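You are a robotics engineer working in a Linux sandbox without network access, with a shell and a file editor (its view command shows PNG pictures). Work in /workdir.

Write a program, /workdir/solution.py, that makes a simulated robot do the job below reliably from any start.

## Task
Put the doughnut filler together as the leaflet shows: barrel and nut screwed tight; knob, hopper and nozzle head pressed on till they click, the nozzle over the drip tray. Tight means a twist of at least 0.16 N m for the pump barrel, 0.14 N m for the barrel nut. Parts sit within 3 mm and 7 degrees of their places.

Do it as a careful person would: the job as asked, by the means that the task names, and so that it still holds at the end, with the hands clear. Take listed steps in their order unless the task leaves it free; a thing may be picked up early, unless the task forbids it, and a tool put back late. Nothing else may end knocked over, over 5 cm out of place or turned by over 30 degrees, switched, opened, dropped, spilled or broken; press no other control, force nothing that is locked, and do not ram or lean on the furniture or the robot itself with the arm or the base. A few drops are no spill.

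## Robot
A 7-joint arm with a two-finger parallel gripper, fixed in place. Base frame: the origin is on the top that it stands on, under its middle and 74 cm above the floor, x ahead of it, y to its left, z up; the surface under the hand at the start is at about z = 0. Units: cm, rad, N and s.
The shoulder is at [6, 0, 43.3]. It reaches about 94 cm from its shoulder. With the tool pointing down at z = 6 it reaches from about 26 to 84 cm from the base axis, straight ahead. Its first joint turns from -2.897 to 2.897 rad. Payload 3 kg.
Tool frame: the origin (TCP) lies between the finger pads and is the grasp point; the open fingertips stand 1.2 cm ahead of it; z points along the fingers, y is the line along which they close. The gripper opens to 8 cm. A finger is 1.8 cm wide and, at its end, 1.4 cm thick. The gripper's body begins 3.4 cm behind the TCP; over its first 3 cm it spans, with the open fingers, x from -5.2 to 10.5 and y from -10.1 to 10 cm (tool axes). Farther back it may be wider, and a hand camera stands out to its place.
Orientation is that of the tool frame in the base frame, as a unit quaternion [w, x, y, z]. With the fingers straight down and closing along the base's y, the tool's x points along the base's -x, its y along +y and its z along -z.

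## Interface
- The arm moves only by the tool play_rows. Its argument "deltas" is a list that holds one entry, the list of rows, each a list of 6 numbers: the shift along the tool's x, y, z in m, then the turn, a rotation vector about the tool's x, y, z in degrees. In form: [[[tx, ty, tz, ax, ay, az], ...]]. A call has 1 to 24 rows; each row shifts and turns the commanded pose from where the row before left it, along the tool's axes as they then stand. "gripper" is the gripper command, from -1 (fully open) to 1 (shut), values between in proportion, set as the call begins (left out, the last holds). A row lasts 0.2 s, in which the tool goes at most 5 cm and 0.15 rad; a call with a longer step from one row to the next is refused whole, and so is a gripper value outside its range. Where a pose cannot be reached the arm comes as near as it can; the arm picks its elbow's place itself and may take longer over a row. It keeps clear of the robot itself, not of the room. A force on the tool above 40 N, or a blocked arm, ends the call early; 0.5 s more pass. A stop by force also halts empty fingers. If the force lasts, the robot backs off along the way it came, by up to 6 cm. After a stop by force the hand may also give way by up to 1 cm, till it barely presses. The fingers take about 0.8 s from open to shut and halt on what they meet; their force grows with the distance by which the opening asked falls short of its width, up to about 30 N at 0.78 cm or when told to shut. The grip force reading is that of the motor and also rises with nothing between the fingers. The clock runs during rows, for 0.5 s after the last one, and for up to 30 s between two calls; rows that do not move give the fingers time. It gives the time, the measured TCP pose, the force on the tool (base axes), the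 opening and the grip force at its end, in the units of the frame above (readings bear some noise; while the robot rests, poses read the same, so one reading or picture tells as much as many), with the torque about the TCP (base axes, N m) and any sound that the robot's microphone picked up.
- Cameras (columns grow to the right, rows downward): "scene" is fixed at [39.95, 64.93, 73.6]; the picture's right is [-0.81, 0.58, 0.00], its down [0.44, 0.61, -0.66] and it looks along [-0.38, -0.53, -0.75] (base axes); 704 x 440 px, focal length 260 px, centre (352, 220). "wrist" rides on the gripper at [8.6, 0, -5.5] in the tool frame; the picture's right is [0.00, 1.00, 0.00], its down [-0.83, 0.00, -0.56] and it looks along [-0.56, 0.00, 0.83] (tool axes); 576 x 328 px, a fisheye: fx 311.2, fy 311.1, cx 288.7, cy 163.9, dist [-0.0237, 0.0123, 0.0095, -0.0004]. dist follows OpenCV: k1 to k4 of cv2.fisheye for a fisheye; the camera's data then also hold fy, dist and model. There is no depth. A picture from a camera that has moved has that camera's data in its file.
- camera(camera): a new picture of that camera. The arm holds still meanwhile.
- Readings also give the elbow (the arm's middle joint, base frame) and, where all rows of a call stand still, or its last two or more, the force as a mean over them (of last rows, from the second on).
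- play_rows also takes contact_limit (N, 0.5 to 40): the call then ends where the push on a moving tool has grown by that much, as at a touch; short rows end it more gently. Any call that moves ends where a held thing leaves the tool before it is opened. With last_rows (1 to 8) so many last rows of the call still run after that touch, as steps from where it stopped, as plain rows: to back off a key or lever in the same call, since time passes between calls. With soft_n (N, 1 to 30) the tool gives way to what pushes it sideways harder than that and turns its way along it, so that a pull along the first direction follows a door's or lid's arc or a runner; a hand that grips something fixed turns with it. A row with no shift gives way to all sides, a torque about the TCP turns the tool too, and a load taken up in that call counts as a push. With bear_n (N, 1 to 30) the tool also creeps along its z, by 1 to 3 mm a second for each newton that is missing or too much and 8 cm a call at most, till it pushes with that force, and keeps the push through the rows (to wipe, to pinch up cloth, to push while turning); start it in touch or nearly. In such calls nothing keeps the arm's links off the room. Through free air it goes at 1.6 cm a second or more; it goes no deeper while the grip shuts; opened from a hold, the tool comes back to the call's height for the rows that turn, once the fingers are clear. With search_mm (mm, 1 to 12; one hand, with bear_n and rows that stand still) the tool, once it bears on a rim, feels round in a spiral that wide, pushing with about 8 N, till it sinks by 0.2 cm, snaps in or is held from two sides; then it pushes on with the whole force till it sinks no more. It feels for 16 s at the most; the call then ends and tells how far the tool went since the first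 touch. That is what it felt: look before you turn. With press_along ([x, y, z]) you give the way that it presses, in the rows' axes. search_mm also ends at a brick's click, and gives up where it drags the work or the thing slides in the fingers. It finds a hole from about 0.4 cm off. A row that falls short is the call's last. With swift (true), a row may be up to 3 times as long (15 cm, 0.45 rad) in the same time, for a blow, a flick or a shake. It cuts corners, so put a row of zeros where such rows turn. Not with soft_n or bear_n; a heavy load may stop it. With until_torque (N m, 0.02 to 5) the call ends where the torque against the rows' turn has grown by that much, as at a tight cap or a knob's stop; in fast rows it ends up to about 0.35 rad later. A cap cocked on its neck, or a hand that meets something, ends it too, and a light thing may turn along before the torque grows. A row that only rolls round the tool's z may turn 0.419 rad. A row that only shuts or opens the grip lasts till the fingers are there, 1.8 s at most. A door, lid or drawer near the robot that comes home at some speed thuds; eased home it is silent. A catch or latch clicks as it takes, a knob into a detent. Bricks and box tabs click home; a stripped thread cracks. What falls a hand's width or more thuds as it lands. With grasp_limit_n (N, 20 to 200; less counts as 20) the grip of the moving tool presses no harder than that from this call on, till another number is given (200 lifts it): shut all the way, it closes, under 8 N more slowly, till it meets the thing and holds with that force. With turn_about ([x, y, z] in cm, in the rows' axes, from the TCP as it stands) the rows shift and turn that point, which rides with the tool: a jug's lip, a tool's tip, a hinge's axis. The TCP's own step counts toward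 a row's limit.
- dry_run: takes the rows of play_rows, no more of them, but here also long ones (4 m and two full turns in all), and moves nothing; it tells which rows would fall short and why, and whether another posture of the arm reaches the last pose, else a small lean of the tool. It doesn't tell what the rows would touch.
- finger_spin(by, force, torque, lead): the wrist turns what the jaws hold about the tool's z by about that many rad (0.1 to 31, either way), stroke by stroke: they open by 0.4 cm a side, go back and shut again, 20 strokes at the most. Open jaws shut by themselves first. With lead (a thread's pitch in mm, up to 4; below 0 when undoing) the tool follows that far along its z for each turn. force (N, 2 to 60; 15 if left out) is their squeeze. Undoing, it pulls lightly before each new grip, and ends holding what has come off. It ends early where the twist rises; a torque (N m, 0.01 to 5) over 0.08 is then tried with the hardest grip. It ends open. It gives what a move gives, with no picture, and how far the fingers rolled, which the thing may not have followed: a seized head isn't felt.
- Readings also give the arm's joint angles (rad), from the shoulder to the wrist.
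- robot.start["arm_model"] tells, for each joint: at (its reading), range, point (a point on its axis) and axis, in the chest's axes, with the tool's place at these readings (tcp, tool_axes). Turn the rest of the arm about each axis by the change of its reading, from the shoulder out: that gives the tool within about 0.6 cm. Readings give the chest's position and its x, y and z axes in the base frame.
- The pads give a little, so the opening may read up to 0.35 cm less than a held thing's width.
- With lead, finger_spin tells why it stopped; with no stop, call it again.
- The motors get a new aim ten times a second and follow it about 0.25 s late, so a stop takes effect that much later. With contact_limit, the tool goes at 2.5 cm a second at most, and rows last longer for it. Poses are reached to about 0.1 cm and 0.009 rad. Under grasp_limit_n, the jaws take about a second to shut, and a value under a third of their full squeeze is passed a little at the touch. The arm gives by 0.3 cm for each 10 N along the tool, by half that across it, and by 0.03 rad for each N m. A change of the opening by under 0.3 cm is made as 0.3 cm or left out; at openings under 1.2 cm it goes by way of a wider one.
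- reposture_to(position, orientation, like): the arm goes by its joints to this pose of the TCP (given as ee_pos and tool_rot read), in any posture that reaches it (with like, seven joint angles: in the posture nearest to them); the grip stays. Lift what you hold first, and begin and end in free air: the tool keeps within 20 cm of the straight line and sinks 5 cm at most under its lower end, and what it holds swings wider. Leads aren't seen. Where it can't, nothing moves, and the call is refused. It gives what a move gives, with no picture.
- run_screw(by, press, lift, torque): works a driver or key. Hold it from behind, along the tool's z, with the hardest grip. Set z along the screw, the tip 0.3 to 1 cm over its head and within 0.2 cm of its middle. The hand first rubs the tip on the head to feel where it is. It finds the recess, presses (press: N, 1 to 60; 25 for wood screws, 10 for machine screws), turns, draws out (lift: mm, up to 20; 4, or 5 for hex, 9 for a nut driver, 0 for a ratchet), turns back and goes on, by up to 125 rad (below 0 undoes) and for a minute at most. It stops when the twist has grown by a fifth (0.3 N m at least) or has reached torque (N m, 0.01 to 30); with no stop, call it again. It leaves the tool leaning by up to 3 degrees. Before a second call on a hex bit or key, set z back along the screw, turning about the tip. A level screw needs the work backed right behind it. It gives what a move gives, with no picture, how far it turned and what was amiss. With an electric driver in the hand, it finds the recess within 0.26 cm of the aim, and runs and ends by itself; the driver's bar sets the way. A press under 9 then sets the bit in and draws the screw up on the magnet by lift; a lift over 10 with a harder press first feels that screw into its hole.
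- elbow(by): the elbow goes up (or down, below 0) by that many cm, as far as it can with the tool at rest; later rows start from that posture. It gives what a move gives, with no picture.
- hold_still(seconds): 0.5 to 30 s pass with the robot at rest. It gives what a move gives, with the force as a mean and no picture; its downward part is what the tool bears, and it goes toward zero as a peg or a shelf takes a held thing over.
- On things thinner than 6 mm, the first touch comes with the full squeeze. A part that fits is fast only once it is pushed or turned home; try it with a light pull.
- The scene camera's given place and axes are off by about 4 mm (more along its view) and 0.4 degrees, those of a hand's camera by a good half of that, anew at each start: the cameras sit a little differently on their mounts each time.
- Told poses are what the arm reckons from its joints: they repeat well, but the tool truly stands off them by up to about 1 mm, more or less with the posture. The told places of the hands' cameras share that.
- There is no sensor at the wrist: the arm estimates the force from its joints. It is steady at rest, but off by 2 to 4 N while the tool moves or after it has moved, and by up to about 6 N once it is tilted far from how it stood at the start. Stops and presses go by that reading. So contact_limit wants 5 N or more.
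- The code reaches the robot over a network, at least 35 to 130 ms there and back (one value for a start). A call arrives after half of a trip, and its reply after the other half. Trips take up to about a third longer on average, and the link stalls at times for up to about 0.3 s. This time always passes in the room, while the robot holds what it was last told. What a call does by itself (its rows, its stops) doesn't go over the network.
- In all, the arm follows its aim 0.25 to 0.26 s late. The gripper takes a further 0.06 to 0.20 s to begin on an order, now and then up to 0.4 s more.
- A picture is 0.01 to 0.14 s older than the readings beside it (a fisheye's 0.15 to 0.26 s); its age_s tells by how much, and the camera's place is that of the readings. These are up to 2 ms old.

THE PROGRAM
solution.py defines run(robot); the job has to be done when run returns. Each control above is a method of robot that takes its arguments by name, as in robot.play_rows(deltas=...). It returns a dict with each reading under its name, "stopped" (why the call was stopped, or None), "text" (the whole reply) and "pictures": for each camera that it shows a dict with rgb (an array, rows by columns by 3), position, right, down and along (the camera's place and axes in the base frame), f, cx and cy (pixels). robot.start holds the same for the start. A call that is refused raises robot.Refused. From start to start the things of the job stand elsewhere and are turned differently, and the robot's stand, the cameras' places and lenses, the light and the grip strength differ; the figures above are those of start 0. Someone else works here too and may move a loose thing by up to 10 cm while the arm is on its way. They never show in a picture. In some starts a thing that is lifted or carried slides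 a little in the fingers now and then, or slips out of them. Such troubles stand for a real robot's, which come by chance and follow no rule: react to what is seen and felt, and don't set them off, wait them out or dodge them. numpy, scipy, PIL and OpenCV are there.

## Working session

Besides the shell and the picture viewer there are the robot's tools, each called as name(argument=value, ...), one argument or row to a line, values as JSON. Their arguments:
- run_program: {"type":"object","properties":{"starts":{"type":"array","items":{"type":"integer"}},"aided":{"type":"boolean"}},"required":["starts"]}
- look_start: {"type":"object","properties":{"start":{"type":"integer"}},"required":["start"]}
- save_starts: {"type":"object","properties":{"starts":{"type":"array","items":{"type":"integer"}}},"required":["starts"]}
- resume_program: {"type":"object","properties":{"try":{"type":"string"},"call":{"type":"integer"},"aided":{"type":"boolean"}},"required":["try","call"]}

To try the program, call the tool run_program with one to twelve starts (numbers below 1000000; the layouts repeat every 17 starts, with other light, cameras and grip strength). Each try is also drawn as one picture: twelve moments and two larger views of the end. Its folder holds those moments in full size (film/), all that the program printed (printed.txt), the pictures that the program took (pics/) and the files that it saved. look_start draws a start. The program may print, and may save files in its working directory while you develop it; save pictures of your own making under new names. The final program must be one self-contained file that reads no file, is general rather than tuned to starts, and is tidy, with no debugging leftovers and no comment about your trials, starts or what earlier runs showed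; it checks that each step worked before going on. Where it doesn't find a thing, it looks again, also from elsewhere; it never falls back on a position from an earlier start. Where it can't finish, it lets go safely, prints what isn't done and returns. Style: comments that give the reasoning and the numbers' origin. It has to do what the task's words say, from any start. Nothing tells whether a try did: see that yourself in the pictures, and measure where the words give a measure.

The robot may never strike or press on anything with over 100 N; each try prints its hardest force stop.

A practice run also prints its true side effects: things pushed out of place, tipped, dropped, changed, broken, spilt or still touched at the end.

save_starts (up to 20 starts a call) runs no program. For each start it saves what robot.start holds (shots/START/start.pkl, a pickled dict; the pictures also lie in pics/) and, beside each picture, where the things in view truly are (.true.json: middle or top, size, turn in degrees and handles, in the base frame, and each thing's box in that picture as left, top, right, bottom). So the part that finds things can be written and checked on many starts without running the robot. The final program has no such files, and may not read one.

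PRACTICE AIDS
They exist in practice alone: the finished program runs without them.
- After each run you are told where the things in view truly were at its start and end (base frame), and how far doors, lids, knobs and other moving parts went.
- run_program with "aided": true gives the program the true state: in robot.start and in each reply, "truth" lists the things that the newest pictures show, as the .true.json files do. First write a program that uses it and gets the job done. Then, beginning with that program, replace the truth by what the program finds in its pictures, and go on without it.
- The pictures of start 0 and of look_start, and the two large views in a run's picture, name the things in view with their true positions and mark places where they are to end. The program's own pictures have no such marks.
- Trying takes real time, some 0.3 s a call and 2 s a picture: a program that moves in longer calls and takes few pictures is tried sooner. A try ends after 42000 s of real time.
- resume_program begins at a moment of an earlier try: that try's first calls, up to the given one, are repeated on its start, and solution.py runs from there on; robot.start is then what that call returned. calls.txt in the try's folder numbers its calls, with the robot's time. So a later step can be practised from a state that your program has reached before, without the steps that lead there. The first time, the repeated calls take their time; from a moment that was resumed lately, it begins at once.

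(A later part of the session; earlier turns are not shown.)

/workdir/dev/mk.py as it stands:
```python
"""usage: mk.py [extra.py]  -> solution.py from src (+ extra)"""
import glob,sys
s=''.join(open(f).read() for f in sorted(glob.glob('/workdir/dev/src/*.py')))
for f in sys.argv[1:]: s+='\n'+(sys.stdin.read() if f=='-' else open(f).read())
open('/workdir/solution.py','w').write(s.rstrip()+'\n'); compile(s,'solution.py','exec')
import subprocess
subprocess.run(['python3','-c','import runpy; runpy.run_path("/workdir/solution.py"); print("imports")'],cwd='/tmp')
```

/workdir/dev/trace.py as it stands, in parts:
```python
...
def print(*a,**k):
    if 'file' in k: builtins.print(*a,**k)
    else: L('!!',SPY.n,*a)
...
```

```bash
cd /workdir && ./al 050_start200 330 397 | sed "s/'gripper': /g/; s/'grasp_limit_n'/gl/" | cut -c1-110 | awk '{printf "%s ", $1; for(i=2;i<=NF;i++) if($i ~ /^(Mz|w|p\[)/) printf "%s ", $i; print ""}' | tail -48 | paste - - ; sed -n 392,410p runs/049_start200/calls.txt | cut -d' ' -f1,2 | tr '\n' ';'
```

```text
350 p[49.63,-7.43,14.0] Mz0.07 w6.25/0 	351 p[49.77,-7.12,14.07] Mz-0.01 w6.25/0 
352 p[49.75,-7.04,14.16] Mz0.28 w6.25/0 	353 p[49.68,-7.0,14.04] Mz0.12 w4.85/20 
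354 p[49.68,-7.49,13.95] Mz0.3 w4.85/20 	355 p[49.69,-7.49,13.96] Mz0.2 w6.14/0 
356 p[49.84,-7.1,14.05] Mz0.12 w6.14/0 	357 p[49.89,-7.1,14.04] Mz0.19 w6.14/0 
358 p[49.67,-7.06,14.03] Mz-0.11 w4.96/18 	359 p[49.65,-7.46,13.95] Mz0.15 w4.96/18 
360 p[49.65,-7.46,13.95] Mz0.16 w6.14/0 	361 p[49.85,-7.09,14.09] Mz0.0 w6.14/0 
362 p[49.93,-7.1,14.1] Mz0.01 w6.14/0 	363 p[49.69,-7.02,14.06] Mz0.02 w4.85/19 
364 p[49.66,-7.49,13.98] Mz0.13 w4.85/19 	365 p[49.65,-7.49,13.98] Mz0.12 w6.14/0 
366 p[49.93,-7.04,14.08] Mz0.09 w6.14/0 	367 p[49.87,-7.11,14.07] Mz-0.12 w6.14/0 
368 p[49.7,-7.01,14.07] Mz-0.23 w4.92/20 	369 p[49.82,-7.15,14.03] Mz0.23 w4.92/19 
370 p[49.81,-7.16,14.03] Mz0.25 w6.22/0 	371 p[49.93,-7.07,14.13] Mz-0.03 w6.22/0 
372 p[49.69,-7.02,14.11] Mz0.11 w4.88/19 	373 p[49.7,-7.02,14.1] Mz0.11 w4.88/20 
374 p[49.71,-7.03,14.1] Mz0.25 w4.88/19 	375 p[49.72,-7.04,14.1] Mz0.32 w4.88/19 
376 p[49.73,-7.04,14.1] Mz0.09 w4.88/19 	377 p[49.74,-7.05,14.1] Mz0.13 w4.88/19 
378 p[49.74,-7.06,14.1] Mz0.14 w4.88/19 	379 p[49.75,-7.09,14.08] Mz-0.03 w4.88/19 
380 p[49.75,-7.1,14.08] Mz-0.2 w4.88/19 	381 p[49.76,-7.11,14.08] Mz0.2 w4.88/19 
382 p[49.76,-7.11,14.08] Mz0.25 w4.88/20 	383 p[49.78,-7.12,14.08] Mz0.0 w4.88/19 
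384 p[49.78,-7.14,14.07] Mz0.17 w4.88/19 	385 p[49.79,-7.14,14.07] Mz0.14 w4.88/20 
386 p[49.81,-7.15,14.09] Mz0.04 w4.88/19 	387 p[49.82,-7.16,14.09] Mz0.27 w4.88/19 
388 p[49.82,-7.17,14.09] Mz0.07 w4.88/20 	389 p[49.83,-7.18,14.08] Mz0.13 w4.88/19 
390 p[49.83,-7.19,14.08] Mz0.21 w4.88/19 	391 p[49.84,-7.2,14.08] Mz0.23 w4.85/19 
392 p[49.83,-7.21,14.06] Mz0.3 w4.85/18 	393 p[49.83,-7.22,14.06] Mz0.32 w4.85/18 
394 p[49.84,-7.23,14.05] Mz0.52 w4.85/19 	395 p[50.0,-7.28,14.09] Mz0.14 w6.14/0 
396 p[49.97,-7.1,14.07] Mz0.09 w6.14/0 	397 p[49.94,-7.07,17.11] Mz0.04 w6.14/0 
392 782.8;393 784.3;394 786.9;395 788.5;396 789.2;397 790.0;398 790.7;399 791.5;400 792.3;401 793.0;402 793.8;403 794.5;404 796.1;405 797.7;406 798.8;407 800.8;408 805.0;409 805.0;410 807.6;
```

```bash
cd /workdir && ./al 050_start200 466 517 | sed "s/'gripper': /g/; s/'grasp_limit_n'/gl/" | cut -c1-130 | grep -v camera; paste <(sed -n 497,512p runs/049_start200/calls.txt) <(sed -n 488,503p runs/050_start200/calls.txt)
```

```text
467 {'cl': 10} t905.6 p[80.17,33.4,3.38] F[-0.9,0.0,-0.8] Mz0.04 w5.96/0  
468 {g1.0} t907.2 p[80.16,33.43,3.4] F[-0.4,0.2,-0.5] Mz0.01 w4.25/33  
470  t909.5 p[80.1,33.43,15.7] F[-0.6,0.7,-3.9] Mz-0.04 w4.25/33  
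471 repost  t911.0 p[80.13,33.42,27.73] F[-0.7,-0.1,-4.4] Mz-0.01 w4.25/33  
472 repost  t916.1 p[49.63,36.15,15.81] F[-0.9,-0.4,-1.2] Mz-0.09 w4.25/33  
474  t918.1 p[49.75,36.16,5.1] F[-2.8,0.0,-1.8] Mz-0.14 w4.25/33  
475 {'cl': 5} t920.8 p[49.71,36.16,3.38] F[-2.2,0.4,-1.5] Mz0.06 w4.25/33 stopped in row 11: touch 
476 {g-0.3374999999999999} t921.8 p[49.72,36.16,3.38] F[-2.2,0.3,0.1] Mz0.06 w5.37/0  
477  t923.7 p[49.67,36.05,15.77] F[-2.6,0.4,-1.0] Mz0.13 w5.37/0  
478 repost  t925.1 p[48.34,36.73,13.86] F[-1.9,-0.3,0.3] Mz0.13 w5.37/0  
480 repost  t927.5 p[49.05,32.17,13.81] F[-2.4,1.5,-1.7] Mz0.05 w5.37/0  
482 repost  t930.7 p[44.74,30.64,18.82] F[-1.6,1.0,-1.5] Mz-0.12 w5.37/0  
483 repost  t931.7 p[44.72,30.66,13.85] F[-1.6,0.3,-0.8] Mz0.06 w5.37/0  
485 {g0.475,gl: 200} t935.7 p[44.7,30.64,13.86] F[-1.7,0.3,-1.0] Mz0.07 w2.15/0  
486 repost  t937.3 p[44.64,30.61,18.84] F[-1.4,1.1,-2.2] Mz-0.16 w2.15/0  
487 repost  t941.7 p[42.82,28.01,22.11] F[1.0,-1.6,-5.1] Mz0.17 w2.15/0  
489 {'cl': 10} t947.0 p[42.82,27.95,10.84] F[0.7,0.2,-3.1] Mz0.16 w2.15/0  
491 {'cl': 10} t949.0 p[45.14,29.53,9.74] F[1.1,-0.6,-3.9] Mz0.3 w2.15/0  
492 {g1.0} t950.2 p[45.14,29.52,9.69] F[1.1,-0.4,-3.7] Mz0.36 w0.44/33  
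494  t952.3 p[42.75,27.99,22.07] F[0.6,0.1,-7.8] Mz-0.14 w0.44/33  
495 repost  t957.0 p[58.74,-5.99,28.04] F[-3.3,0.7,-2.4] Mz-0.12 w0.44/33  
496 repost  t957.9 p[58.77,-5.92,22.93] F[-3.2,0.6,-1.7] Mz0.19 w0.44/33  
498  t959.5 p[58.63,-5.93,20.78] F[-3.3,-0.2,-1.3] Mz0.29 w0.44/33  
499 {'cl': 6} t963.9 p[58.7,-5.93,16.87] F[-1.4,0.1,-0.1] Mz0.15 w0.44/33 stopped in row 19: touch 
500 {g0.615} t964.8 p[58.7,-5.93,16.87] F[-1.5,-0.2,-0.1] Mz0.16 w1.52/0  
501  t966.2 p[58.64,-5.98,22.94] F[-2.4,0.7,-1.9] Mz0.07 w1.52/0  
502 repost  t967.5 p[60.9,-1.55,23.44] F[-2.1,-0.6,-0.8] Mz-0.04 w1.52/0  
504 repost  t970.1 p[58.08,-3.79,23.45] F[-0.5,1.1,-1.6] Mz0.04 w1.52/0  
506 {g-1.0} t972.9 p[58.09,-3.8,23.45] F[-0.5,1.1,-1.7] Mz0.04 w7.99/0  
507 repost  t978.5 p[58.13,-1.12,22.61] F[-1.6,0.9,-1.4] Mz0.04 w7.99/0  
508 {'cl': 10} t980.0 p[58.14,-1.14,20.13] F[-1.6,1.0,0.1] Mz0.07 w7.99/0  
509 {'cl': 25} t983.8 p[58.24,-1.12,18.47] F[-4.5,-0.3,15.8] Mz0.08 w7.99/0  
510  t985.1 p[58.13,-1.1,19.18] F[-1.8,0.0,-2.1] Mz-0.3 w7.99/0  
511  t986.1 p[58.15,-1.06,22.72] F[-1.4,0.2,-1.8] Mz-0.12 w7.99/0  
512 {g-1.0} t987.0 p[58.17,-1.07,22.7] F[-1.4,0.2,-1.7] Mz-0.12 w7.99/0  
513 repost  t987.8 p[58.17,-1.07,22.7] F[-1.2,0.2,-1.8] Mz-0.13 w7.99/0  
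514 {'cl': 10} t989.4 p[58.18,-1.06,20.08] F[-1.2,1.3,0.2] Mz0.11 w7.99/0  
515 {'cl': 33} t993.4 p[58.23,-1.11,18.35] F[-6.7,-0.2,20.8] Mz0.04 w7.99/0  {'heard': 'snap'}
516  t994.8 p[58.14,-1.12,18.86] F[-0.9,0.7,-2.6] Mz-0.21 w7.99/0  
517  t995.7 p[58.12,-1.11,22.59] F[-2.7,1.5,-1.8] Mz0.07 w7.99/0  
497 959.3 s camera	488 941.8 s camera
498 964.5 s play_rows	489 947.0 s play_rows
499 964.5 s camera	490 947.0 s camera
500 966.4 s play_rows	491 949.0 s play_rows
501 967.6 s play_rows	492 950.2 s play_rows
502 967.6 s camera	493 950.3 s camera
503 969.6 s play_rows	494 952.3 s play_rows
504 972.0 s reposture_to	495 957.0 s reposture_to
505 975.6 s reposture_to	496 957.9 s reposture_to
506 979.3 s reposture_to	497 958.0 s camera
507 979.3 s camera	498 959.5 s play_rows
508 980.4 s play_rows	499 963.9 s play_rows
509 984.7 s play_rows	500 964.8 s play_rows
510 985.7 s play_rows	501 966.2 s play_rows
511 987.0 s play_rows	502 967.5 s reposture_to
512 989.0 s reposture_to	503 967.5 s camera
```

```bash
cd /workdir && python3 - <<'E'
import numpy as np
def ld(r): return np.array([float(l.split()[1]) for l in open(f'runs/{r}/calls.txt')])
a,b=np.diff(np.r_[0,ld('049_start200')]),np.diff(np.r_[0,ld('050_start200')])
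ia=list(range(397))+list(range(406,503))+list(range(504,len(a)))
al={int(l.split()[0]):l for l in open('runs/050_start200/all.txt') if l[0].isdigit()}
for j,i in enumerate(ia[:len(b)]):
    if abs(a[i]-b[j])>0.35 and 'play' in al[j+1] and 'grasp_limit' not in al[j+1]: print(i+1,round(a[i],1),round(b[j],1),al[j+1].split(' q ')[0][:130])
E
```

```text
51 1.2 1.9 51 play_r {'gripper': 1.0} t92.9 p[41.41, 8.45, 3.66] F[-1.3, 0.7, -1.1] Mz0.15 w1.07/33  
158 1.6 1.2 158 play_r  t277.9 p[43.0, -11.98, 13.72] F[-1.9, -0.1, -1.7] Mz0.01 w3.4/0  
201 1.5 2.2 201 play_r  t352.8 p[49.48, -7.36, 15.33] F[-1.6, 0.6, -1.3] Mz0.05 w3.74/33  
329 3.1 2.5 329 play_r {'gripper': -0.55} t644.8 p[47.13, -8.59, 22.99] F[-0.9, 0.8, -0.9] Mz0.05 w6.22/0  
345 1.0 1.8 345 play_r {'gripper': -0.55} t687.4 p[49.68, -7.46, 14.01] F[-1.4, 1.9, -2.4] Mz0.01 w6.25/0  
355 1.4 1.9 355 play_r {'gripper': -0.55} t716.9 p[49.69, -7.49, 13.96] F[-0.6, 2.4, -2.4] Mz0.2 w6.14/0  
360 1.8 1.4 360 play_r {'gripper': -0.55} t731.1 p[49.65, -7.46, 13.95] F[-0.6, 1.6, -2.9] Mz0.16 w6.14/0  
370 0.7 1.4 370 play_r {'gripper': -0.55} t756.3 p[49.81, -7.16, 14.03] F[-3.2, 0.3, 0.4] Mz0.25 w6.22/0  
371 1.0 2.4 371 play_r  t758.7 p[49.93, -7.07, 14.13] F[-2.3, -1.5, 0.7] Mz-0.03 w6.22/0  
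373 1.5 0.8 373 play_r  t760.8 p[49.7, -7.02, 14.1] F[-5.2, 0.1, 2.3] Mz0.11 w4.88/20  
393 1.5 0.8 393 play_r  t776.1 p[49.83, -7.22, 14.06] F[-6.2, 2.5, 2.1] Mz0.32 w4.85/18  
394 2.6 0.7 394 play_r  t776.8 p[49.84, -7.23, 14.05] F[-5.9, 1.7, 1.5] Mz0.52 w4.85/19  
395 1.6 1.1 395 play_r {'gripper': -0.55} t777.9 p[50.0, -7.28, 14.09] F[-3.3, 0.9, -0.6] Mz0.14 w6.14/0  
396 0.7 3.0 396 play_r  t780.9 p[49.97, -7.1, 14.07] F[-3.0, -0.4, 0.4] Mz0.09 w6.14/0  
420 1.1 1.7 411 play_r {'gripper': 1.0} t810.8 p[24.71, -19.93, 1.89] F[-1.2, -0.2, 0.2] Mz0.21 w2.48/33  
448 2.6 1.9 439 play_r {'contact_limit': 10} t858.4 p[70.25, 3.6, 2.23] F[-1.4, 0.0, -0.4] Mz0.01 w5.59/0  
508 1.1 1.5 498 play_r  t959.5 p[58.63, -5.93, 20.78] F[-3.3, -0.2, -1.3] Mz0.29 w0.44/33  
551 2.0 1.4 541 play_r {'gripper': -0.34750000000000014} t1037.6 p[43.07, -11.98, 9.45] F[-1.8, 0.2, -0.5] Mz-0.08 w5.4/0  
```

```bash
cd /workdir && paste <(sed -n 155,159p runs/049_start200/calls.txt) <(sed -n 155,159p runs/050_start200/calls.txt); ./al 050_start200 155 158; grep -h -o -E 'stopped[^q]{0,90}' runs/0[345]*/all.txt | sed -E 's/row [0-9]+//; s/[0-9.]+/N/g; s/\{.*//' | sort | uniq -c | sort -rn | head -12
```

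```text
155 276.8 s play_rows	155 273.8 s play_rows
156 278.4 s play_rows	156 275.3 s play_rows
157 279.6 s play_rows	157 276.7 s play_rows
158 281.2 s play_rows	158 277.9 s play_rows
159 283.9 s reposture_to	159 280.5 s reposture_to
155 {'cl': 31} t273.8 p[43.14,-11.97,7.72] F[-1.1,1.4,12.0] Mz0.21 w3.4/0  
156 {'cl': 31} t275.3 p[43.15,-11.95,7.33] F[-4.8,3.0,22.8] Mz0.09 w3.4/0  
157  t276.7 p[43.03,-11.93,7.95] F[-1.1,1.2,-1.4] Mz0.08 w3.4/0  
158  t277.9 p[43.0,-11.98,13.72] F[-1.9,-0.1,-1.7] Mz0.01 w3.4/0  
    612 stopped in : touch  
     43 stopped in : the held thing left the tool  
     38 stopped in : it sank and bears again, or is held from two sides 
     15 stopped in : touch 
     10 stopped in : the force on the tool passed its limit at N N (the readings are from after the
      2 stopped in : the force on the tool passed its limit at N N (the readings are from after th
```

```bash
cd /workdir && for f in runs/0[345]*/all.txt; do grep -B1 -H 'passed its limit' $f | sed -E 's/ q \[.*//; s/runs\///; s/\/all.txt//; s/, /,/g; s/stopped in //; s/the force on the tool passed its limit at//; s/\(the readings.*//; s/play_r//; s/contact_limit/cl/' | cut -c1-130; done | tail -26
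```

```text
031_start12-191  {'cl': 31} t324.0 p[37.72,13.42,7.32] F[-3.5,-0.1,29.8] Mz0.09 w3.43/0  
031_start12:192   t325.2 p[37.72,13.46,7.34] F[-1.0,-0.6,-0.4] Mz0.02 w3.43/0 row 4:  40 N 
031_start41-504  {'cl': 10} t944.9 p[42.99,7.26,20.09] F[-0.6,0.5,0.4] Mz-0.16 w8.0/0  
031_start41:505  {'cl': 33} t948.8 p[43.11,7.28,18.4] F[-0.5,0.0,1.8] Mz-0.12 w8.0/0 row 17:  40 N 
031_start47-160  {'cl': 31} t267.2 p[43.13,-12.01,7.31] F[-5.8,1.2,22.3] Mz0.04 w3.42/0  
031_start47:161   t268.4 p[43.13,-12.01,7.33] F[0.6,-0.3,0.1] Mz-0.09 w3.42/0 row 4:  40 N 
032_start30-160  {'cl': 31} t276.8 p[43.16,-11.97,7.33] F[-3.6,3.4,22.6] Mz-0.04 w3.44/0  
032_start30:161   t278.0 p[43.13,-11.96,7.35] F[1.2,-0.1,0.2] Mz-0.05 w3.44/0 row 4:  40 N 
032_start42-136  {'cl': 31} t235.4 p[29.57,16.11,8.06] F[-7.6,-5.7,27.4] Mz0.28 w3.51/3  
032_start42:137  {'cl': 31} t236.8 p[29.57,16.1,8.07] F[-1.1,-0.7,4.8] Mz0.08 w3.48/3 row 4:  45 N 
--
032_start42-569  {'cl': 6} t1126.7 p[42.49,2.78,10.34] F[3.0,1.0,-3.7] Mz0.22 w4.29/35 row 16: touch 
032_start42:570  {'bear_n': 28,'press_along': [-0.17141707907170342,0.0014768536213931654,0.9851974441227029]} t1128.6 p[42.55,2.7
032_start50-250  {'gripper': -0.0625} t448.2 p[43.46,4.43,9.29] F[1.4,1.8,0.4] Mz0.2 w4.54/10  
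032_start50:251  {'cl': 6} t449.7 p[43.39,4.44,8.68] F[1.7,2.2,0.4] Mz0.12 w4.54/9 row 5:  40 N 
039_start107-129  {'cl': 10} t212.3 p[35.14,28.44,11.08] F[0.9,-1.5,0.5] Mz0.18 w3.44/0  
039_start107:130  {'cl': 31} t217.3 p[35.06,28.47,8.54] F[1.5,-1.2,0.8] Mz0.05 w3.44/0 row 22:  47 N 
039_start117-309  {'cl': 31} t517.3 p[43.61,3.39,7.36] F[-5.1,-1.4,24.3] Mz0.24 w3.43/0  
039_start117:310   t518.5 p[43.63,3.4,7.37] F[0.0,0.5,1.9] Mz0.19 w3.4/0 row 4:  43 N 
042_start106-563 camera 195 
042_start106:564  {'cl': 10} t1203.6 p[32.12,24.77,2.5] F[-2.1,0.7,1.6] Mz0.08 w6.38/0 row 2:  40 N 
042_start114-189  {'cl': 31} t336.6 p[37.61,13.54,7.71] F[-4.7,0.4,14.0] Mz-0.1 w3.37/1  
042_start114:190  {'cl': 31} t337.9 p[37.66,13.53,7.32] F[-0.5,-0.2,4.5] Mz0.07 w3.37/0 row 4:  49 N 
045_start129-103 camera 40 
045_start129:104  {'cl': 10} t193.7 p[17.03,33.66,7.99] F[-1.5,-1.5,2.3] Mz0.07 w2.97/0 row 5:  40 N 
```

```bash
cd /workdir && python3 dev/mk.py && cmp solution.py dev/final_049.py && sed -n 1,40p solution.py && grep -n -i -E '\b(trial|starts?|runs?|earlier|debug|truth|todo)\b' solution.py | grep -E '#|"""' | cut -c1-170; grep -n -E 'open\(|pickle|sleep|imwrite|print\(' solution.py
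```

```text
imports
"""Assembles the doughnut filler in the order of its leaflet."""
import heapq
from collections import namedtuple
from copy import copy
from itertools import islice, product, takewhile

import cv2
import numpy as np
from scipy.spatial import cKDTree
from scipy.spatial.transform import Rotation

EX, EY, EZ = np.eye(3)


class Trouble(Exception):
    """A step did not work; the text says what was seen or felt."""


class OutOfReach(Trouble):
    """No move was found for something, so none was made."""


# ---------------------------------------------------------------- geometry

def unit(v):
    v = np.asarray(v, float)
    return v / (np.linalg.norm(v, axis=-1, keepdims=True) + 1e-12)


def turn(vector):
    return Rotation.from_rotvec(vector).as_matrix()


def turn_vector(matrix):
    return Rotation.from_matrix(matrix).as_rotvec()


def angle_between(a, b):
    return float(np.arctan2(np.linalg.norm(np.cross(a, b)), np.dot(a, b)))

122:    """The arm of robot.start["arm_model"]; stretched upward, it turns about z, y, z, y, z, y, z."""
181:        """Postures that run through the poses with the last joint at rest, and the worst strain."""
701:        self.wood = np.linalg.norm((self.points - hand)[..., :2], axis=-1) < 6      # the hand starts over it
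1068:        steps = 2 + int(np.abs(end - start) @ [60, 60, 45, 50, 25, 25, 12] / 4)    # levers in cm
1086:        """Postures that lead from start to end, by way of higher ones where that is safer."""
1301:        """A clear, close picture of a point of a thing, from another side than the earlier ones."""
1988:                print(f"{subject}: {trouble}")
2011:        print(f"Nothing is fitted: {trouble}")
2016:    print("Not fitted: " + ", ".join(left) if left else "The filler is put together.")
```

run_program(
  starts=[209,210,211,212,213,214,215,216],
)

```text
start 209: the program ran to its end; ended at 1138 s after 570 calls; force stops 1, the hardest at 40 N; side effects: none; picture: runs/051_start209/film.png
truly, at the start (base frame, cm): filler base middle [32.1, 19.5, 3.7], turned -86.0 degrees; valve middle [37.2, 49.1, 2.3], turned -150.0 degrees; seal ring middle [32.0, 39.0, 1.0], turned 60.0 degrees; valve middle [30.3, -18.2, 2.3], turned -47.0 degrees; seal ring middle [52.0, 47.8, 0.5], turned 132.0 degrees; hopper lid middle [41.7, -10.4, 2.2], turned -176.0 degrees; spring middle [22.2, -26.6, 2.6], turned -128.0 degrees; piston middle [28.4, 0.6, 5.0], turned 131.0 degrees; dose ring middle [17.5, 14.2, 0.6], turned 148.0 degrees; hopper middle [37.2, 59.7, 6.0], turned 109.0 degrees; nozzle head middle [51.6, 37.1, 2.3], turned -81.0 degrees; pump barrel middle [26.9, -8.7, 2.5], turned 33.0 degrees; barrel nut middle [44.3, -20.9, 1.3], turned -126.0 degrees; pump knob middle [48.8, 29.2, 1.5], turned 128.0 degrees; leaflet middle [60.2, -0.4, 13.3], turned -93.0 degrees; drying mat middle [34.5, -9.0, 0.3], turned -90.0 degrees
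truly, at the end (base frame, cm): filler base middle [32.1, 19.4, 3.7], turned -86.0 degrees; seal ring middle [36.3, 9.9, 5.7], turned 19.0 degrees; seal ring middle [35.1, 28.5, 5.7], turned -14.0 degrees; hopper lid middle [35.0, 28.5, 18.1], turned 112.0 degrees; piston middle [35.7, 17.9, 16.0], turned 149.0 degrees; dose ring middle [35.7, 17.9, 14.9], turned -161.0 degrees; hopper middle [35.1, 28.4, 11.6], turned -35.0 degrees; nozzle head middle [33.4, 9.7, 8.4], turned -87.0 degrees; barrel nut middle [35.7, 17.9, 13.5], turned 23.0 degrees; pump knob middle [35.7, 17.9, 21.0], turned 101.0 degrees; drying mat middle [26.4, 48.3, 0.3], turned -87.0 degrees; leaflet middle [60.2, -0.4, 13.3], turned -93.0 degrees; drying mat middle [34.5, -9.0, 0.3], turned -90.0 degrees
The filler is put together.

start 210: the program ran to its end; ended at 1311 s after 667 calls; force stops 0; side effects: none; picture: runs/051_start210/film.png
truly, at the start (base frame, cm): filler base middle [43.8, -3.5, 3.7], turned 140.0 degrees; valve middle [47.8, 14.5, 1.8], turned -116.0 degrees; seal ring middle [17.0, 11.3, 1.0], turned -45.0 degrees; valve middle [71.5, -9.7, 0.8], turned -51.0 degrees; seal ring middle [6.3, 28.4, 0.5], turned -62.0 degrees; hopper lid middle [79.7, -29.7, 2.2], turned 101.0 degrees; spring middle [56.6, -49.0, 2.6], turned -159.0 degrees; piston middle [38.4, -16.3, 4.5], turned -35.0 degrees; dose ring middle [65.7, -34.6, 1.1], turned 149.0 degrees; hopper middle [35.0, 32.4, 3.8], turned -82.0 degrees; nozzle head middle [32.3, 16.8, 2.8], turned -55.0 degrees; pump barrel middle [64.4, -9.7, 2.0], turned 123.0 degrees; barrel nut middle [41.9, -25.1, 0.8], turned -81.0 degrees; pump knob middle [33.0, -11.9, 1.5], turned -40.0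 degrees; drying mat middle [68.5, -28.3, 0.3], turned -45.0 degrees
truly, at the end (base frame, cm): filler base middle [43.8, -3.5, 3.7], turned 140.0 degrees; seal ring middle [48.3, -11.8, 5.7], turned -10.0 degrees; seal ring middle [34.0, 0.2, 5.7], turned -148.0 degrees; hopper lid middle [48.2, -11.8, 18.1], turned -61.0 degrees; spring middle [40.2, -5.0, 9.0], turned -123.0 degrees; piston middle [40.2, -4.9, 16.0], turned 45.0 degrees; dose ring middle [40.2, -4.9, 14.9], turned -14.0 degrees; hopper middle [48.2, -11.8, 11.6], turned 77.0 degrees; nozzle head middle [35.8, 2.4, 8.4], turned 141.0 degrees; pump barrel middle [40.1, -5.0, 9.5], turned -130.0 degrees; barrel nut middle [40.1, -5.0, 13.5], turned -47.0 degrees; pump knob middle [40.2, -4.9, 21.0], turned 69.0 degrees; drying mat middle [68.8, -29.2, 0.3], turned -46.0 degrees; leaflet middle [84.8, -6.2, 13.3], turned -46.0 degrees
seal ring: it is no longer where it was seen
seal ring: the arm did not get through: stopped in row 1: the held thing left the tool; the commanded pose is now the measured one
seal ring: it is no longer in the fingers
The filler is put together.

start 211: the program ran to its end; ended at 1739 s after 849 calls; force stops 0; side effects: none; picture: runs/051_start211/film.png
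truly, at the start (base frame, cm): filler base middle [46.7, -1.4, 3.7], turned -45.0 degrees; valve middle [23.3, 43.0, 1.8], turned -143.0 degrees; seal ring middle [52.8, 13.2, 0.5], turned -85.0 degrees; valve middle [66.0, -32.5, 2.3], turned 9.0 degrees; seal ring middle [7.6, 30.7, 0.5], turned -137.0 degrees; hopper lid middle [76.5, -27.7, 2.2], turned 131.0 degrees; spring middle [60.6, 7.6, 2.6], turned -89.0 degrees; piston middle [55.2, -39.9, 4.5], turned -61.0 degrees; dose ring middle [37.6, -9.9, 0.6], turned -21.0 degrees; hopper middle [33.2, 23.0, 6.0], turned -27.0 degrees; nozzle head middle [57.2, 26.9, 2.3], turned -136.0 degrees; pump barrel middle [64.2, -9.6, 2.5], turned -122.0 degrees; barrel nut middle [66.0, -22.2, 1.3], turned -86.0 degrees; pump knob middle [38.8, 33.1, 1.5], turned 89.0 degrees; drying mat middle [64.5, -23.1, 0.3], turned -45.0 degrees
truly, at the end (base frame, cm): filler base middle [46.7, -1.4, 3.7], turned -45.0 degrees; valve middle [56.1, -5.9, 7.0], turned -146.0 degrees; seal ring middle [43.0, 7.3, 5.7], turned -91.0 degrees; valve middle [43.0, 7.3, 7.0], turned -98.0 degrees; seal ring middle [56.2, -6.0, 5.7], turned 134.0 degrees; hopper lid middle [76.5, -27.7, 2.2], turned 131.0 degrees; spring middle [50.4, -0.3, 9.0], turned -78.0 degrees; piston middle [50.4, -0.3, 16.0], turned -31.0 degrees; dose ring middle [50.4, -0.3, 14.9], turned -67.0 degrees; hopper middle [42.9, 7.3, 11.6], turned -27.0 degrees; nozzle head middle [64.3, 1.1, 1.5], turned -47.0 degrees; pump barrel middle [50.4, -0.2, 9.5], turned 40.0 degrees; barrel nut middle [50.4, -0.2, 13.5], turned -17.0 degrees; pump knob middle [50.4, -0.3, 21.0], turned -150.0 degrees; leaflet middle [85.3, -2.5, 13.3], turned -46.0 degrees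; drying mat middle [64.5, -23.1, 0.3], turned -45.0 degrees
seal ring: it did not go down its stub
seal ring: it slipped out of the fingers
seal ring: the arm did not get through: stopped in row 3: the held thing left the tool; the commanded pose is now the measured one
seal ring: it is no longer in the fingers
spring: it slipped out of the fingers
nozzle head: it slipped out of the fingers
nozzle head: there is no way to take hold of it
nozzle head: there is no way to take hold of it
nozzle head: there is no way to take hold of it
nozzle head: there is no way to take hold of it
nozzle head: there is no way to take hold of it
nozzle head: there is no way to take hold of it
nozzle head: there is no way to take hold of it
nozzle head: there is no way to take hold of it
nozzle head: there is no way to take hold of it
Not fitted: nozzle head, hopper lid

start 212: the program ran to its end; ended at 1069 s after 550 calls; force stops 1, the hardest at 55 N; side effects: none; picture: runs/051_start212/film.png
truly, at the start (base frame, cm): filler base middle [33.2, 7.5, 3.7], turned -47.0 degrees; valve middle [41.9, 25.4, 1.8], turned 17.0 degrees; seal ring middle [7.1, 25.4, 1.0], turned -39.0 degrees; valve middle [54.5, -22.9, 2.3], turned -65.0 degrees; seal ring middle [-2.9, 39.5, 0.5], turned 115.0 degrees; hopper lid middle [56.8, -5.7, 2.2], turned 30.0 degrees; spring middle [39.4, 30.3, 2.6], turned -170.0 degrees; piston middle [44.8, 21.7, 4.5], turned -16.0 degrees; dose ring middle [29.2, -16.2, 0.6], turned 125.0 degrees; hopper middle [12.8, 47.6, 6.0], turned -177.0 degrees; nozzle head middle [25.6, 38.6, 3.0], turned -16.0 degrees; pump barrel middle [50.7, 14.2, 2.0], turned 32.0 degrees; barrel nut middle [59.3, -19.4, 1.3], turned 125.0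 degrees; pump knob middle [22.7, -4.2, 1.5], turned -162.0 degrees; leaflet middle [74.5, 12.3, 13.3], turned -45.0 degrees; drying mat middle [58.6, -9.5, 0.3], turned -48.0 degrees
truly, at the end (base frame, cm): filler base middle [33.2, 7.5, 3.7], turned -47.0 degrees; seal ring middle [29.6, 16.3, 5.7], turned -116.0 degrees; seal ring middle [42.5, 2.8, 5.7], turned 67.0 degrees; hopper lid middle [29.7, 16.3, 18.1], turned 105.0 degrees; spring middle [36.9, 8.5, 9.0], turned 144.0 degrees; piston middle [36.9, 8.6, 16.0], turned -12.0 degrees; dose ring middle [36.9, 8.6, 14.9], turned -163.0 degrees; hopper middle [29.7, 16.3, 11.6], turned 77.0 degrees; nozzle head middle [40.4, 0.8, 8.4], turned -46.0 degrees; pump barrel middle [36.9, 8.6, 9.5], turned 29.0 degrees; barrel nut middle [36.9, 8.6, 13.5], turned 172.0 degrees; pump knob middle [36.9, 8.6, 21.0], turned -133.0 degrees; drying mat middle [13.1, 32.7, 0.3], turned -39.0 degrees
piston: it slipped out of the fingers
The filler is put together.

start 213: the program ran to its end; ended at 1080 s after 576 calls; force stops 0; side effects: none; picture: runs/051_start213/film.png
truly, at the start (base frame, cm): filler base middle [37.3, 32.4, 3.7], turned 2.0 degrees; valve middle [46.5, 46.2, 1.8], turned -11.0 degrees; seal ring middle [-0.6, 38.7, 1.0], turned 71.0 degrees; valve middle [51.3, 16.9, 1.8], turned -67.0 degrees; seal ring middle [-6.5, 30.3, 0.9], turned -11.0 degrees; hopper lid middle [78.7, 37.5, 2.2], turned 18.0 degrees; spring middle [61.4, 21.6, 3.1], turned 166.0 degrees; piston middle [76.1, 8.7, 4.5], turned 63.0 degrees; dose ring middle [68.2, 31.2, 1.1], turned -90.0 degrees; hopper middle [16.9, 50.3, 5.5], turned 166.0 degrees; nozzle head middle [19.6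, 62.9, 2.3], turned -123.0 degrees; pump barrel middle [64.4, 40.1, 2.5], turned 135.0 degrees; barrel nut middle [66.2, 12.1, 0.8], turned 167.0 degrees; pump knob middle [28.2, 48.9, 1.5], turned -91.0 degrees
truly, at the end (base frame, cm): filler base middle [37.3, 32.4, 3.7], turned 2.0 degrees; seal ring middle [28.5, 35.7, 5.7], turned -153.0 degrees; seal ring middle [47.1, 36.3, 5.7], turned 2.0 degrees; hopper lid middle [28.5, 35.6, 18.1], turned -144.0 degrees; spring middle [39.1, 36.1, 9.0], turned 37.0 degrees; piston middle [39.0, 36.0, 16.0], turned -129.0 degrees; dose ring middle [39.0, 35.9, 14.9], turned 92.0 degrees; hopper middle [28.4, 35.6, 11.6], turned -41.0 degrees; nozzle head middle [47.1, 33.4, 8.5], turned 1.0 degrees; pump barrel middle [39.0, 35.9, 9.5], turned -118.0 degrees; barrel nut middle [39.0, 35.9, 13.5], turned -119.0 degrees; pump knob middle [39.0, 36.0, 21.0], turned -18.0 degrees; drying mat middle [6.0, 28.3, 0.3], turned -7.0 degrees
hopper lid: it slipped out of the fingers
The filler is put together.

start 214: the program ran to its end; ended at 1326 s after 697 calls; force stops 1, the hardest at 40 N; side effects: none; picture: runs/051_start214/film.png
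truly, at the start (base frame, cm): filler base middle [40.7, -1.8, 3.7], turned -48.0 degrees; valve middle [17.0, 33.7, 2.3], turned -49.0 degrees; seal ring middle [21.8, 21.5, 1.0], turned -24.0 degrees; valve middle [64.6, -31.9, 2.3], turned -85.0 degrees; seal ring middle [8.9, 35.5, 0.5], turned 114.0 degrees; hopper lid middle [74.8, -15.6, 2.2], turned -133.0 degrees; spring middle [68.0, -29.2, 3.1], turned -63.0 degrees; piston middle [58.6, -27.6, 5.0], turned 139.0 degrees; dose ring middle [52.6, -16.0, 1.1], turned 84.0 degrees; hopper middle [24.7, 42.6, 6.0], turned 139.0 degrees; nozzle head middle [45.8, 21.1, 2.3], turned -43.0 degrees; pump barrel middle [80.7, -29.8, 2.0], turned -45.0 degrees; barrel nut middle [70.1, -39.2, 0.8], turned 24.0 degrees; pump knob middle [42.0, 32.3, 1.7], turned -125.0 degrees; drying mat middle [25.6, 30.2, 0.3], turned -24.0 degrees
truly, at the end (base frame, cm): filler base middle [40.7, -1.8, 3.7], turned -48.0 degrees; seal ring middle [37.4, 7.1, 5.7], turned -58.0 degrees; seal ring middle [50.0, -6.7, 5.7], turned 80.0 degrees; hopper lid middle [37.5, 7.0, 18.1], turned 59.0 degrees; spring middle [44.7, -0.7, 9.0], turned 175.0 degrees; piston middle [44.5, -0.8, 16.0], turned -148.0 degrees; dose ring middle [44.5, -0.8, 14.9], turned 156.0 degrees; hopper middle [37.4, 7.0, 11.6], turned -14.0 degrees; nozzle head middle [47.9, -8.7, 8.5], turned -44.0 degrees; pump barrel middle [44.5, -0.8, 9.5], turned 106.0 degrees; barrel nut middle [44.5, -0.8, 13.5], turned -54.0 degrees; pump knob middle [44.5, -0.8, 21.0], turned 61.0 degrees; drying mat middle [25.6, 30.2, 0.3], turned -24.0 degrees
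seal ring: it is no longer where it was seen
The filler is put together.

start 215: the program ran to its end; ended at 1103 s after 560 calls; force stops 0; side effects: none; picture: runs/051_start215/film.png
truly, at the start (base frame, cm): filler base middle [27.0, -19.0, 3.7], turned -90.0 degrees; valve middle [26.2, 0.2, 2.3], turned -163.0 degrees; seal ring middle [49.3, -0.4, 0.5], turned -40.0 degrees; valve middle [42.1, -32.7, 1.8], turned 105.0 degrees; seal ring middle [17.0, 31.4, 0.5], turned 140.0 degrees; hopper lid middle [28.5, -41.0, 2.2], turned 81.0 degrees; spring middle [10.2, -34.9, 2.6], turned -99.0 degrees; piston middle [26.0, -57.5, 5.0], turned 149.0 degrees; dose ring middle [9.7, -26.2, 0.6], turned 143.0 degrees; hopper middle [36.4, 29.7, 5.5], turned -118.0 degrees; nozzle head middle [34.7, 4.0, 2.8], turned -100.0 degrees; pump barrel middle [8.3, -54.4, 2.0], turned 34.0 degrees; barrel nut middle [30.3, -67.4, 0.8], turned -17.0 degrees; pump knob middle [50.3, -17.9, 1.5], turned -170.0 degrees; drying mat middle [29.5, 11.0, 0.3], turned -90.0 degrees
truly, at the end (base frame, cm): filler base middle [27.0, -19.0, 3.7], turned -90.0 degrees; seal ring middle [30.4, -10.2, 5.7], turned 36.0 degrees; seal ring middle [30.6, -28.8, 5.7], turned -10.0 degrees; hopper lid middle [30.4, -10.2, 18.1], turned -99.0 degrees; spring middle [30.6, -20.8, 9.0], turned -53.0 degrees; piston middle [30.5, -20.8, 16.0], turned 178.0 degrees; dose ring middle [30.5, -20.8, 14.9], turned 175.0 degrees; hopper middle [30.5, -10.2, 11.6], turned 137.0 degrees; nozzle head middle [27.7, -28.8, 8.4], turned -89.0 degrees; pump barrel middle [30.5, -20.8, 9.5], turned 89.0 degrees; barrel nut middle [30.5, -20.8, 13.5], turned 100.0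 degrees; pump knob middle [30.5, -20.8, 21.0], turned 85.0 degrees; drying mat middle [29.5, 11.0, 0.3], turned -90.0 degrees; leaflet middle [55.5, -46.0, 13.3], turned -90.0 degrees
The filler is put together.

start 216: the program ran to its end; ended at 1330 s after 704 calls; force stops 0; side effects: none; picture: runs/051_start216/film.png
truly, at the start (base frame, cm): filler base middle [28.2, 17.7, 3.7], turned -44.0 degrees; valve middle [22.9, 35.6, 0.8], turned -124.0 degrees; seal ring middle [12.4, 30.8, 1.0], turned 136.0 degrees; valve middle [29.5, -19.8, 1.8], turned -84.0 degrees; seal ring middle [-9.2, 37.8, 1.0], turned 159.0 degrees; hopper lid middle [68.1, -6.0, 2.1], turned -149.0 degrees; spring middle [43.0, 5.2, 3.1], turned 45.0 degrees; piston middle [33.5, -16.3, 1.1], turned -166.0 degrees; dose ring middle [52.5, 11.7, 1.1], turned -172.0 degrees; hopper middle [3.0, 50.5, 6.0], turned 166.0 degrees; nozzle head middle [16.6, 46.1, 2.2], turned 106.0 degrees; pump barrel middle [20.2, -9.2, 2.0], turned 158.0 degrees; barrel nut middle [60.9, -21.8, 0.8], turned -123.0 degrees; pump knob middle [31.4, 38.3, 1.5], turned 153.0 degrees; drying mat middle [52.0, -3.2, 0.3], turned -45.0 degrees
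truly, at the end (base frame, cm): filler base middle [28.2, 17.8, 3.7], turned -44.0 degrees; seal ring middle [37.8, 13.5, 5.7], turned 17.0 degrees; seal ring middle [24.4, 26.4, 5.7], turned 175.0 degrees; hopper lid middle [24.2, 26.3, 18.1], turned 92.0 degrees; spring middle [32.0, 19.0, 9.0], turned 77.0 degrees; piston middle [31.9, 19.1, 16.0], turned 42.0 degrees; dose ring middle [32.0, 19.0, 14.9], turned 174.0 degrees; hopper middle [24.3, 26.4, 11.6], turned 78.0 degrees; nozzle head middle [35.7, 11.5, 8.5], turned -44.0 degrees; pump barrel middle [31.9, 19.0, 9.5], turned 53.0 degrees; barrel nut middle [31.9, 19.0, 13.5], turned -96.0 degrees; pump knob middle [31.9, 19.1, 21.0], turned 124.0 degrees; drying mat middle [3.7, 35.6, 0.3], turned -36.0 degrees
spring: it slipped out of the fingers
piston: it stuck 2.3 cm too high
hopper lid: it is no longer where it was seen
The filler is put together.
```

```bash
cd /workdir && rm -f a.png; python3 -c "
import cv2
im=cv2.imread('runs/051_start211/film.png'); cv2.imwrite('a.png',im[600:])"; cat dev/src/j_grip.py
```

```text
# ------------------------------------------------------------ choosing grips

# The tool's pose is in the part's frame. In a tight place the open jaws are set askew or to one
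# side, and push the part into line as they shut.
Grip = namedtuple("Grip", "cost tool width opening lean skew aside")
Plan = namedtuple("Plan", "cost grip pick place goal")
NO_PLAN = Plan(np.inf, None, None, None, None)
PAD = 0.9       # half the side of a finger pad, whose middle lies 0.3 cm ahead of the TCP


def grips(shape, tips, sides=(), frames=(Pose(),), reluctance=0.0):
    """Grips across a part, from above with the fingertips down at the height tips.

    A fallen part is taken at one of the heights sides, by a hand that leans further from its axis.
    The jaws close along the y of each of the frames.
    """
    # Each: cost, lean, shift of the pads away from the axis, their height, skew.
    holds = [(2.5 * abs(lean) + 6 * up, lean, 0.0, tips + up + PAD * (np.cos(lean) + abs(np.sin(lean))), 0.0)
             for lean in np.radians([0, 10, -10, 20, -20, 30, -30, -37, -41, -46]) for up in (0.0, 0.35)]
    if sides and not shape.symmetric:       # the same from below, for a part that is upside down
        holds += [(cost + 7, np.pi - lean, 0.0, shape.height - height, 0.0) for cost, lean, _, height, _ in holds[::2]]
    # Gripping with the pads' far corners keeps them off the table beside a thin part.
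    holds += [(1 + 2.5 * abs(lean) + back + rank + 8 * abs(skew), lean, np.sign(lean) * back, height, skew)
              for lean in np.radians([35, 43, 50, 58, 70, 90, -58, -70, -90, 110, -110, 122, -122, 135, -135, 180])
              for rank, height in enumerate(sides) for back in (0.0, 0.6)
              for skew in ((0.0, 0.7, -0.7) if shape in (VALVE, BARREL, SPRING, PISTON) else (0.0,))]
    found = []
    for (cost, lean, back, height, skew), frame in product(holds, frames):
        tool = frame @ Pose([-back, 0, height], hand_axes(0, lean)) @ Pose([0, 0, -0.3])
        points = tool.local(shape.cloud)
        between = points[(np.abs(points - [0, 0, 0.3]) < [PAD, 3, PAD]).all(1), 1]
        width = max(np.ptp(between), 0.3) if len(between) else 8.0      # the hopper's wall is 3 mm thick
        span = width / np.cos(skew) + 2 * PAD * abs(np.tan(skew))
        if span < 7 and min(body_gaps(points).min(), box_gaps(points, finger_boxes(width + 0.9)).min()) > 0.25:
            settings = [(0.0, min(8.0, span + 1.8), 0.0), (2.0, span + 0.9, 0.0)]
            if shape is not HOPPER and not skew and (shape.height < 2 or 0.9 < abs(lean) < 2.2):    # cannot topple
                settings += [(6.0, 8.0, side * (3.4 - span / 2)) for side in (1, -1)]
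            found += [Grip(reluctance + cost + extra, tool, width, opening, lean, skew, aside)
                      for extra, opening, aside in settings]
    return found


def end_to_end(tips, height):
    """A way to hold a lying part by two faces round this height, for want of room across it."""
    return tips, [], [Pose(EZ * height, turn(EZ * np.pi / 2) @ turn(EX * roll)) for roll in (np.pi / 2, -np.pi / 2)], 4


BESIDE_SPOUT = [Pose(R=turn(EZ * sign * yaw))
                for yaw in np.radians([90, 68, 112, 47, 133, 20, 160]) for sign in (1, -1)]
ON_SPOUT = [Pose([0, -3.6, 3.6], turn(EY * roll) @ turn(EZ * yaw))
            for roll, yaw in product([np.pi / 2, -np.pi / 2], repeat=2)]
# The hopper is held by its wall. Its neck and the nozzle's spout serve to lift them out of a bad place.
GRIPS = {shape: sorted([grip for way in ways for grip in grips(shape, *way)], key=lambda grip: grip.cost)
         for shape, *ways in [
             (VALVE, (2.45, [3.3, 2.6, 0.8]), end_to_end(-0.5, 1.8)),
             (SEAL, (0.17, [0.45])),
             (BARREL, (6.0, [6.8, 3.5, 8.0, 0.6])),
             (SPRING, (3.6, [4.3, 2.5]), end_to_end(-0.8, 2.55)),
             (PISTON, (5.6, [6.6, 4.0, 1.0]), end_to_end(0.83, 0.97)),
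             (NUT, (0.25, [0.8]), end_to_end(0.8, 0.8)),
             (DOSE, (0.2, [0.6]), end_to_end(-0.5, 0.6)),
             (KNOB, (1.0, [1.9]), end_to_end(-0.3, 1.45)),
             (HOPPER, (9.0, [9.8], [Pose(EY * 4.9), Pose(EY * -4.9)]), (0.4, [1.3], [Pose()], 6)),
             (NOZZLE, (2.0, [2.6, 1.4], BESIDE_SPOUT), (-PAD, [], ON_SPOUT, 12)),
             (LID, (1.5,))]}


def goes_on(shape, grip):
    """Whether a part held so can go onto the filler."""
    if grip.skew or grip.aside:     # its place in the fingers is then not known well enough
        return False
    if shape is NUT:        # in any other grip the palm would land on the piston rod
        return -0.85 < grip.lean < -0.7
    return shape not in (VALVE, SPRING) or grip.tool.p[2] > 3       # their lower ends go into holes


def turned_about(pose, axis, point):
    return [pose.turned(turn(axis * angle), point) for angle in np.arange(24) * np.pi / 12]


def lookalikes(shape, pose):
    """The poses of a round part that differ only by a turn about its axis; two have their y level."""
    if not shape.round:
        return [pose]
    if 0.01 < pose.tilt < np.pi - 0.01:
        level = unit(np.cross(EZ, pose.axis))
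        pose = Pose(pose.p, np.stack([np.cross(level, pose.axis), level, pose.axis], 1))
    poses = turned_about(pose, pose.axis, pose.p)
    if shape.symmetric:
        poses += [p @ Pose(2 * shape.middle, turn(EY * np.pi)) for p in poses]
    return poses


def best_approach(room, tools, width, least, held=None, limit=np.inf, entry=EZ):
    best = NO_APPROACH
    for tool in tools:
        if tool.axis[2] < -0.3:
            way = room.approach(tool, width, least, held, min(limit, best.cost), entry)
            best = way if way.cost < best.cost else best
    return best


def pick_approach(shape, room, poses, grip, limit):
    tools = [pose @ grip.tool @ Pose(EY * grip.aside) for pose in poses]
    if grip.skew or grip.aside:
        tools = [tool.turned(turn(EZ * grip.skew), tool.p) for tool in tools if abs(tool.R[2, 1]) < 0.1]
    entry = poses[0].axis if grip.width < 0.5 else EZ       # a wall is reached through the mouth
    return best_approach(room, tools, grip.opening, 4, Held(shape, grip.tool.inverse), limit, entry)


def pick_cost(thing, room):
    """How hard it is to take hold of a part at all."""
    least, starts = np.inf, lookalikes(thing.shape, thing.pose)
    for grip in GRIPS[thing.shape]:
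        if grip.cost < least:
            least = min(least, grip.cost + pick_approach(thing.shape, room, starts, grip, least - grip.cost).cost)
    return least


def plan_move(shape, room, pose, goal_room, goals, least, limit=np.inf):
    """The cheapest way to take a part from pose to one of the goals, going least cm straight down."""
    best, starts = NO_PLAN, lookalikes(shape, pose)
    for grip in GRIPS[shape]:
        left = min(limit, best.cost) - grip.cost
        if left <= 0:
            break
        if goal_room.work is not None and not goes_on(shape, grip):
            continue
        held = Held(shape, grip.tool.inverse)
        pick = pick_approach(shape, room, starts, grip, left)
        if pick.cost < left:
            tools = [p @ grip.tool for p in goals]
            place = best_approach(goal_room, tools, grip.width + 1, least, held, left - pick.cost)
            if pick.cost + place.cost < left:
                best = Plan(grip.cost + pick.cost + place.cost, grip, pick, place, place.tool @ held.pose)
    return best
```

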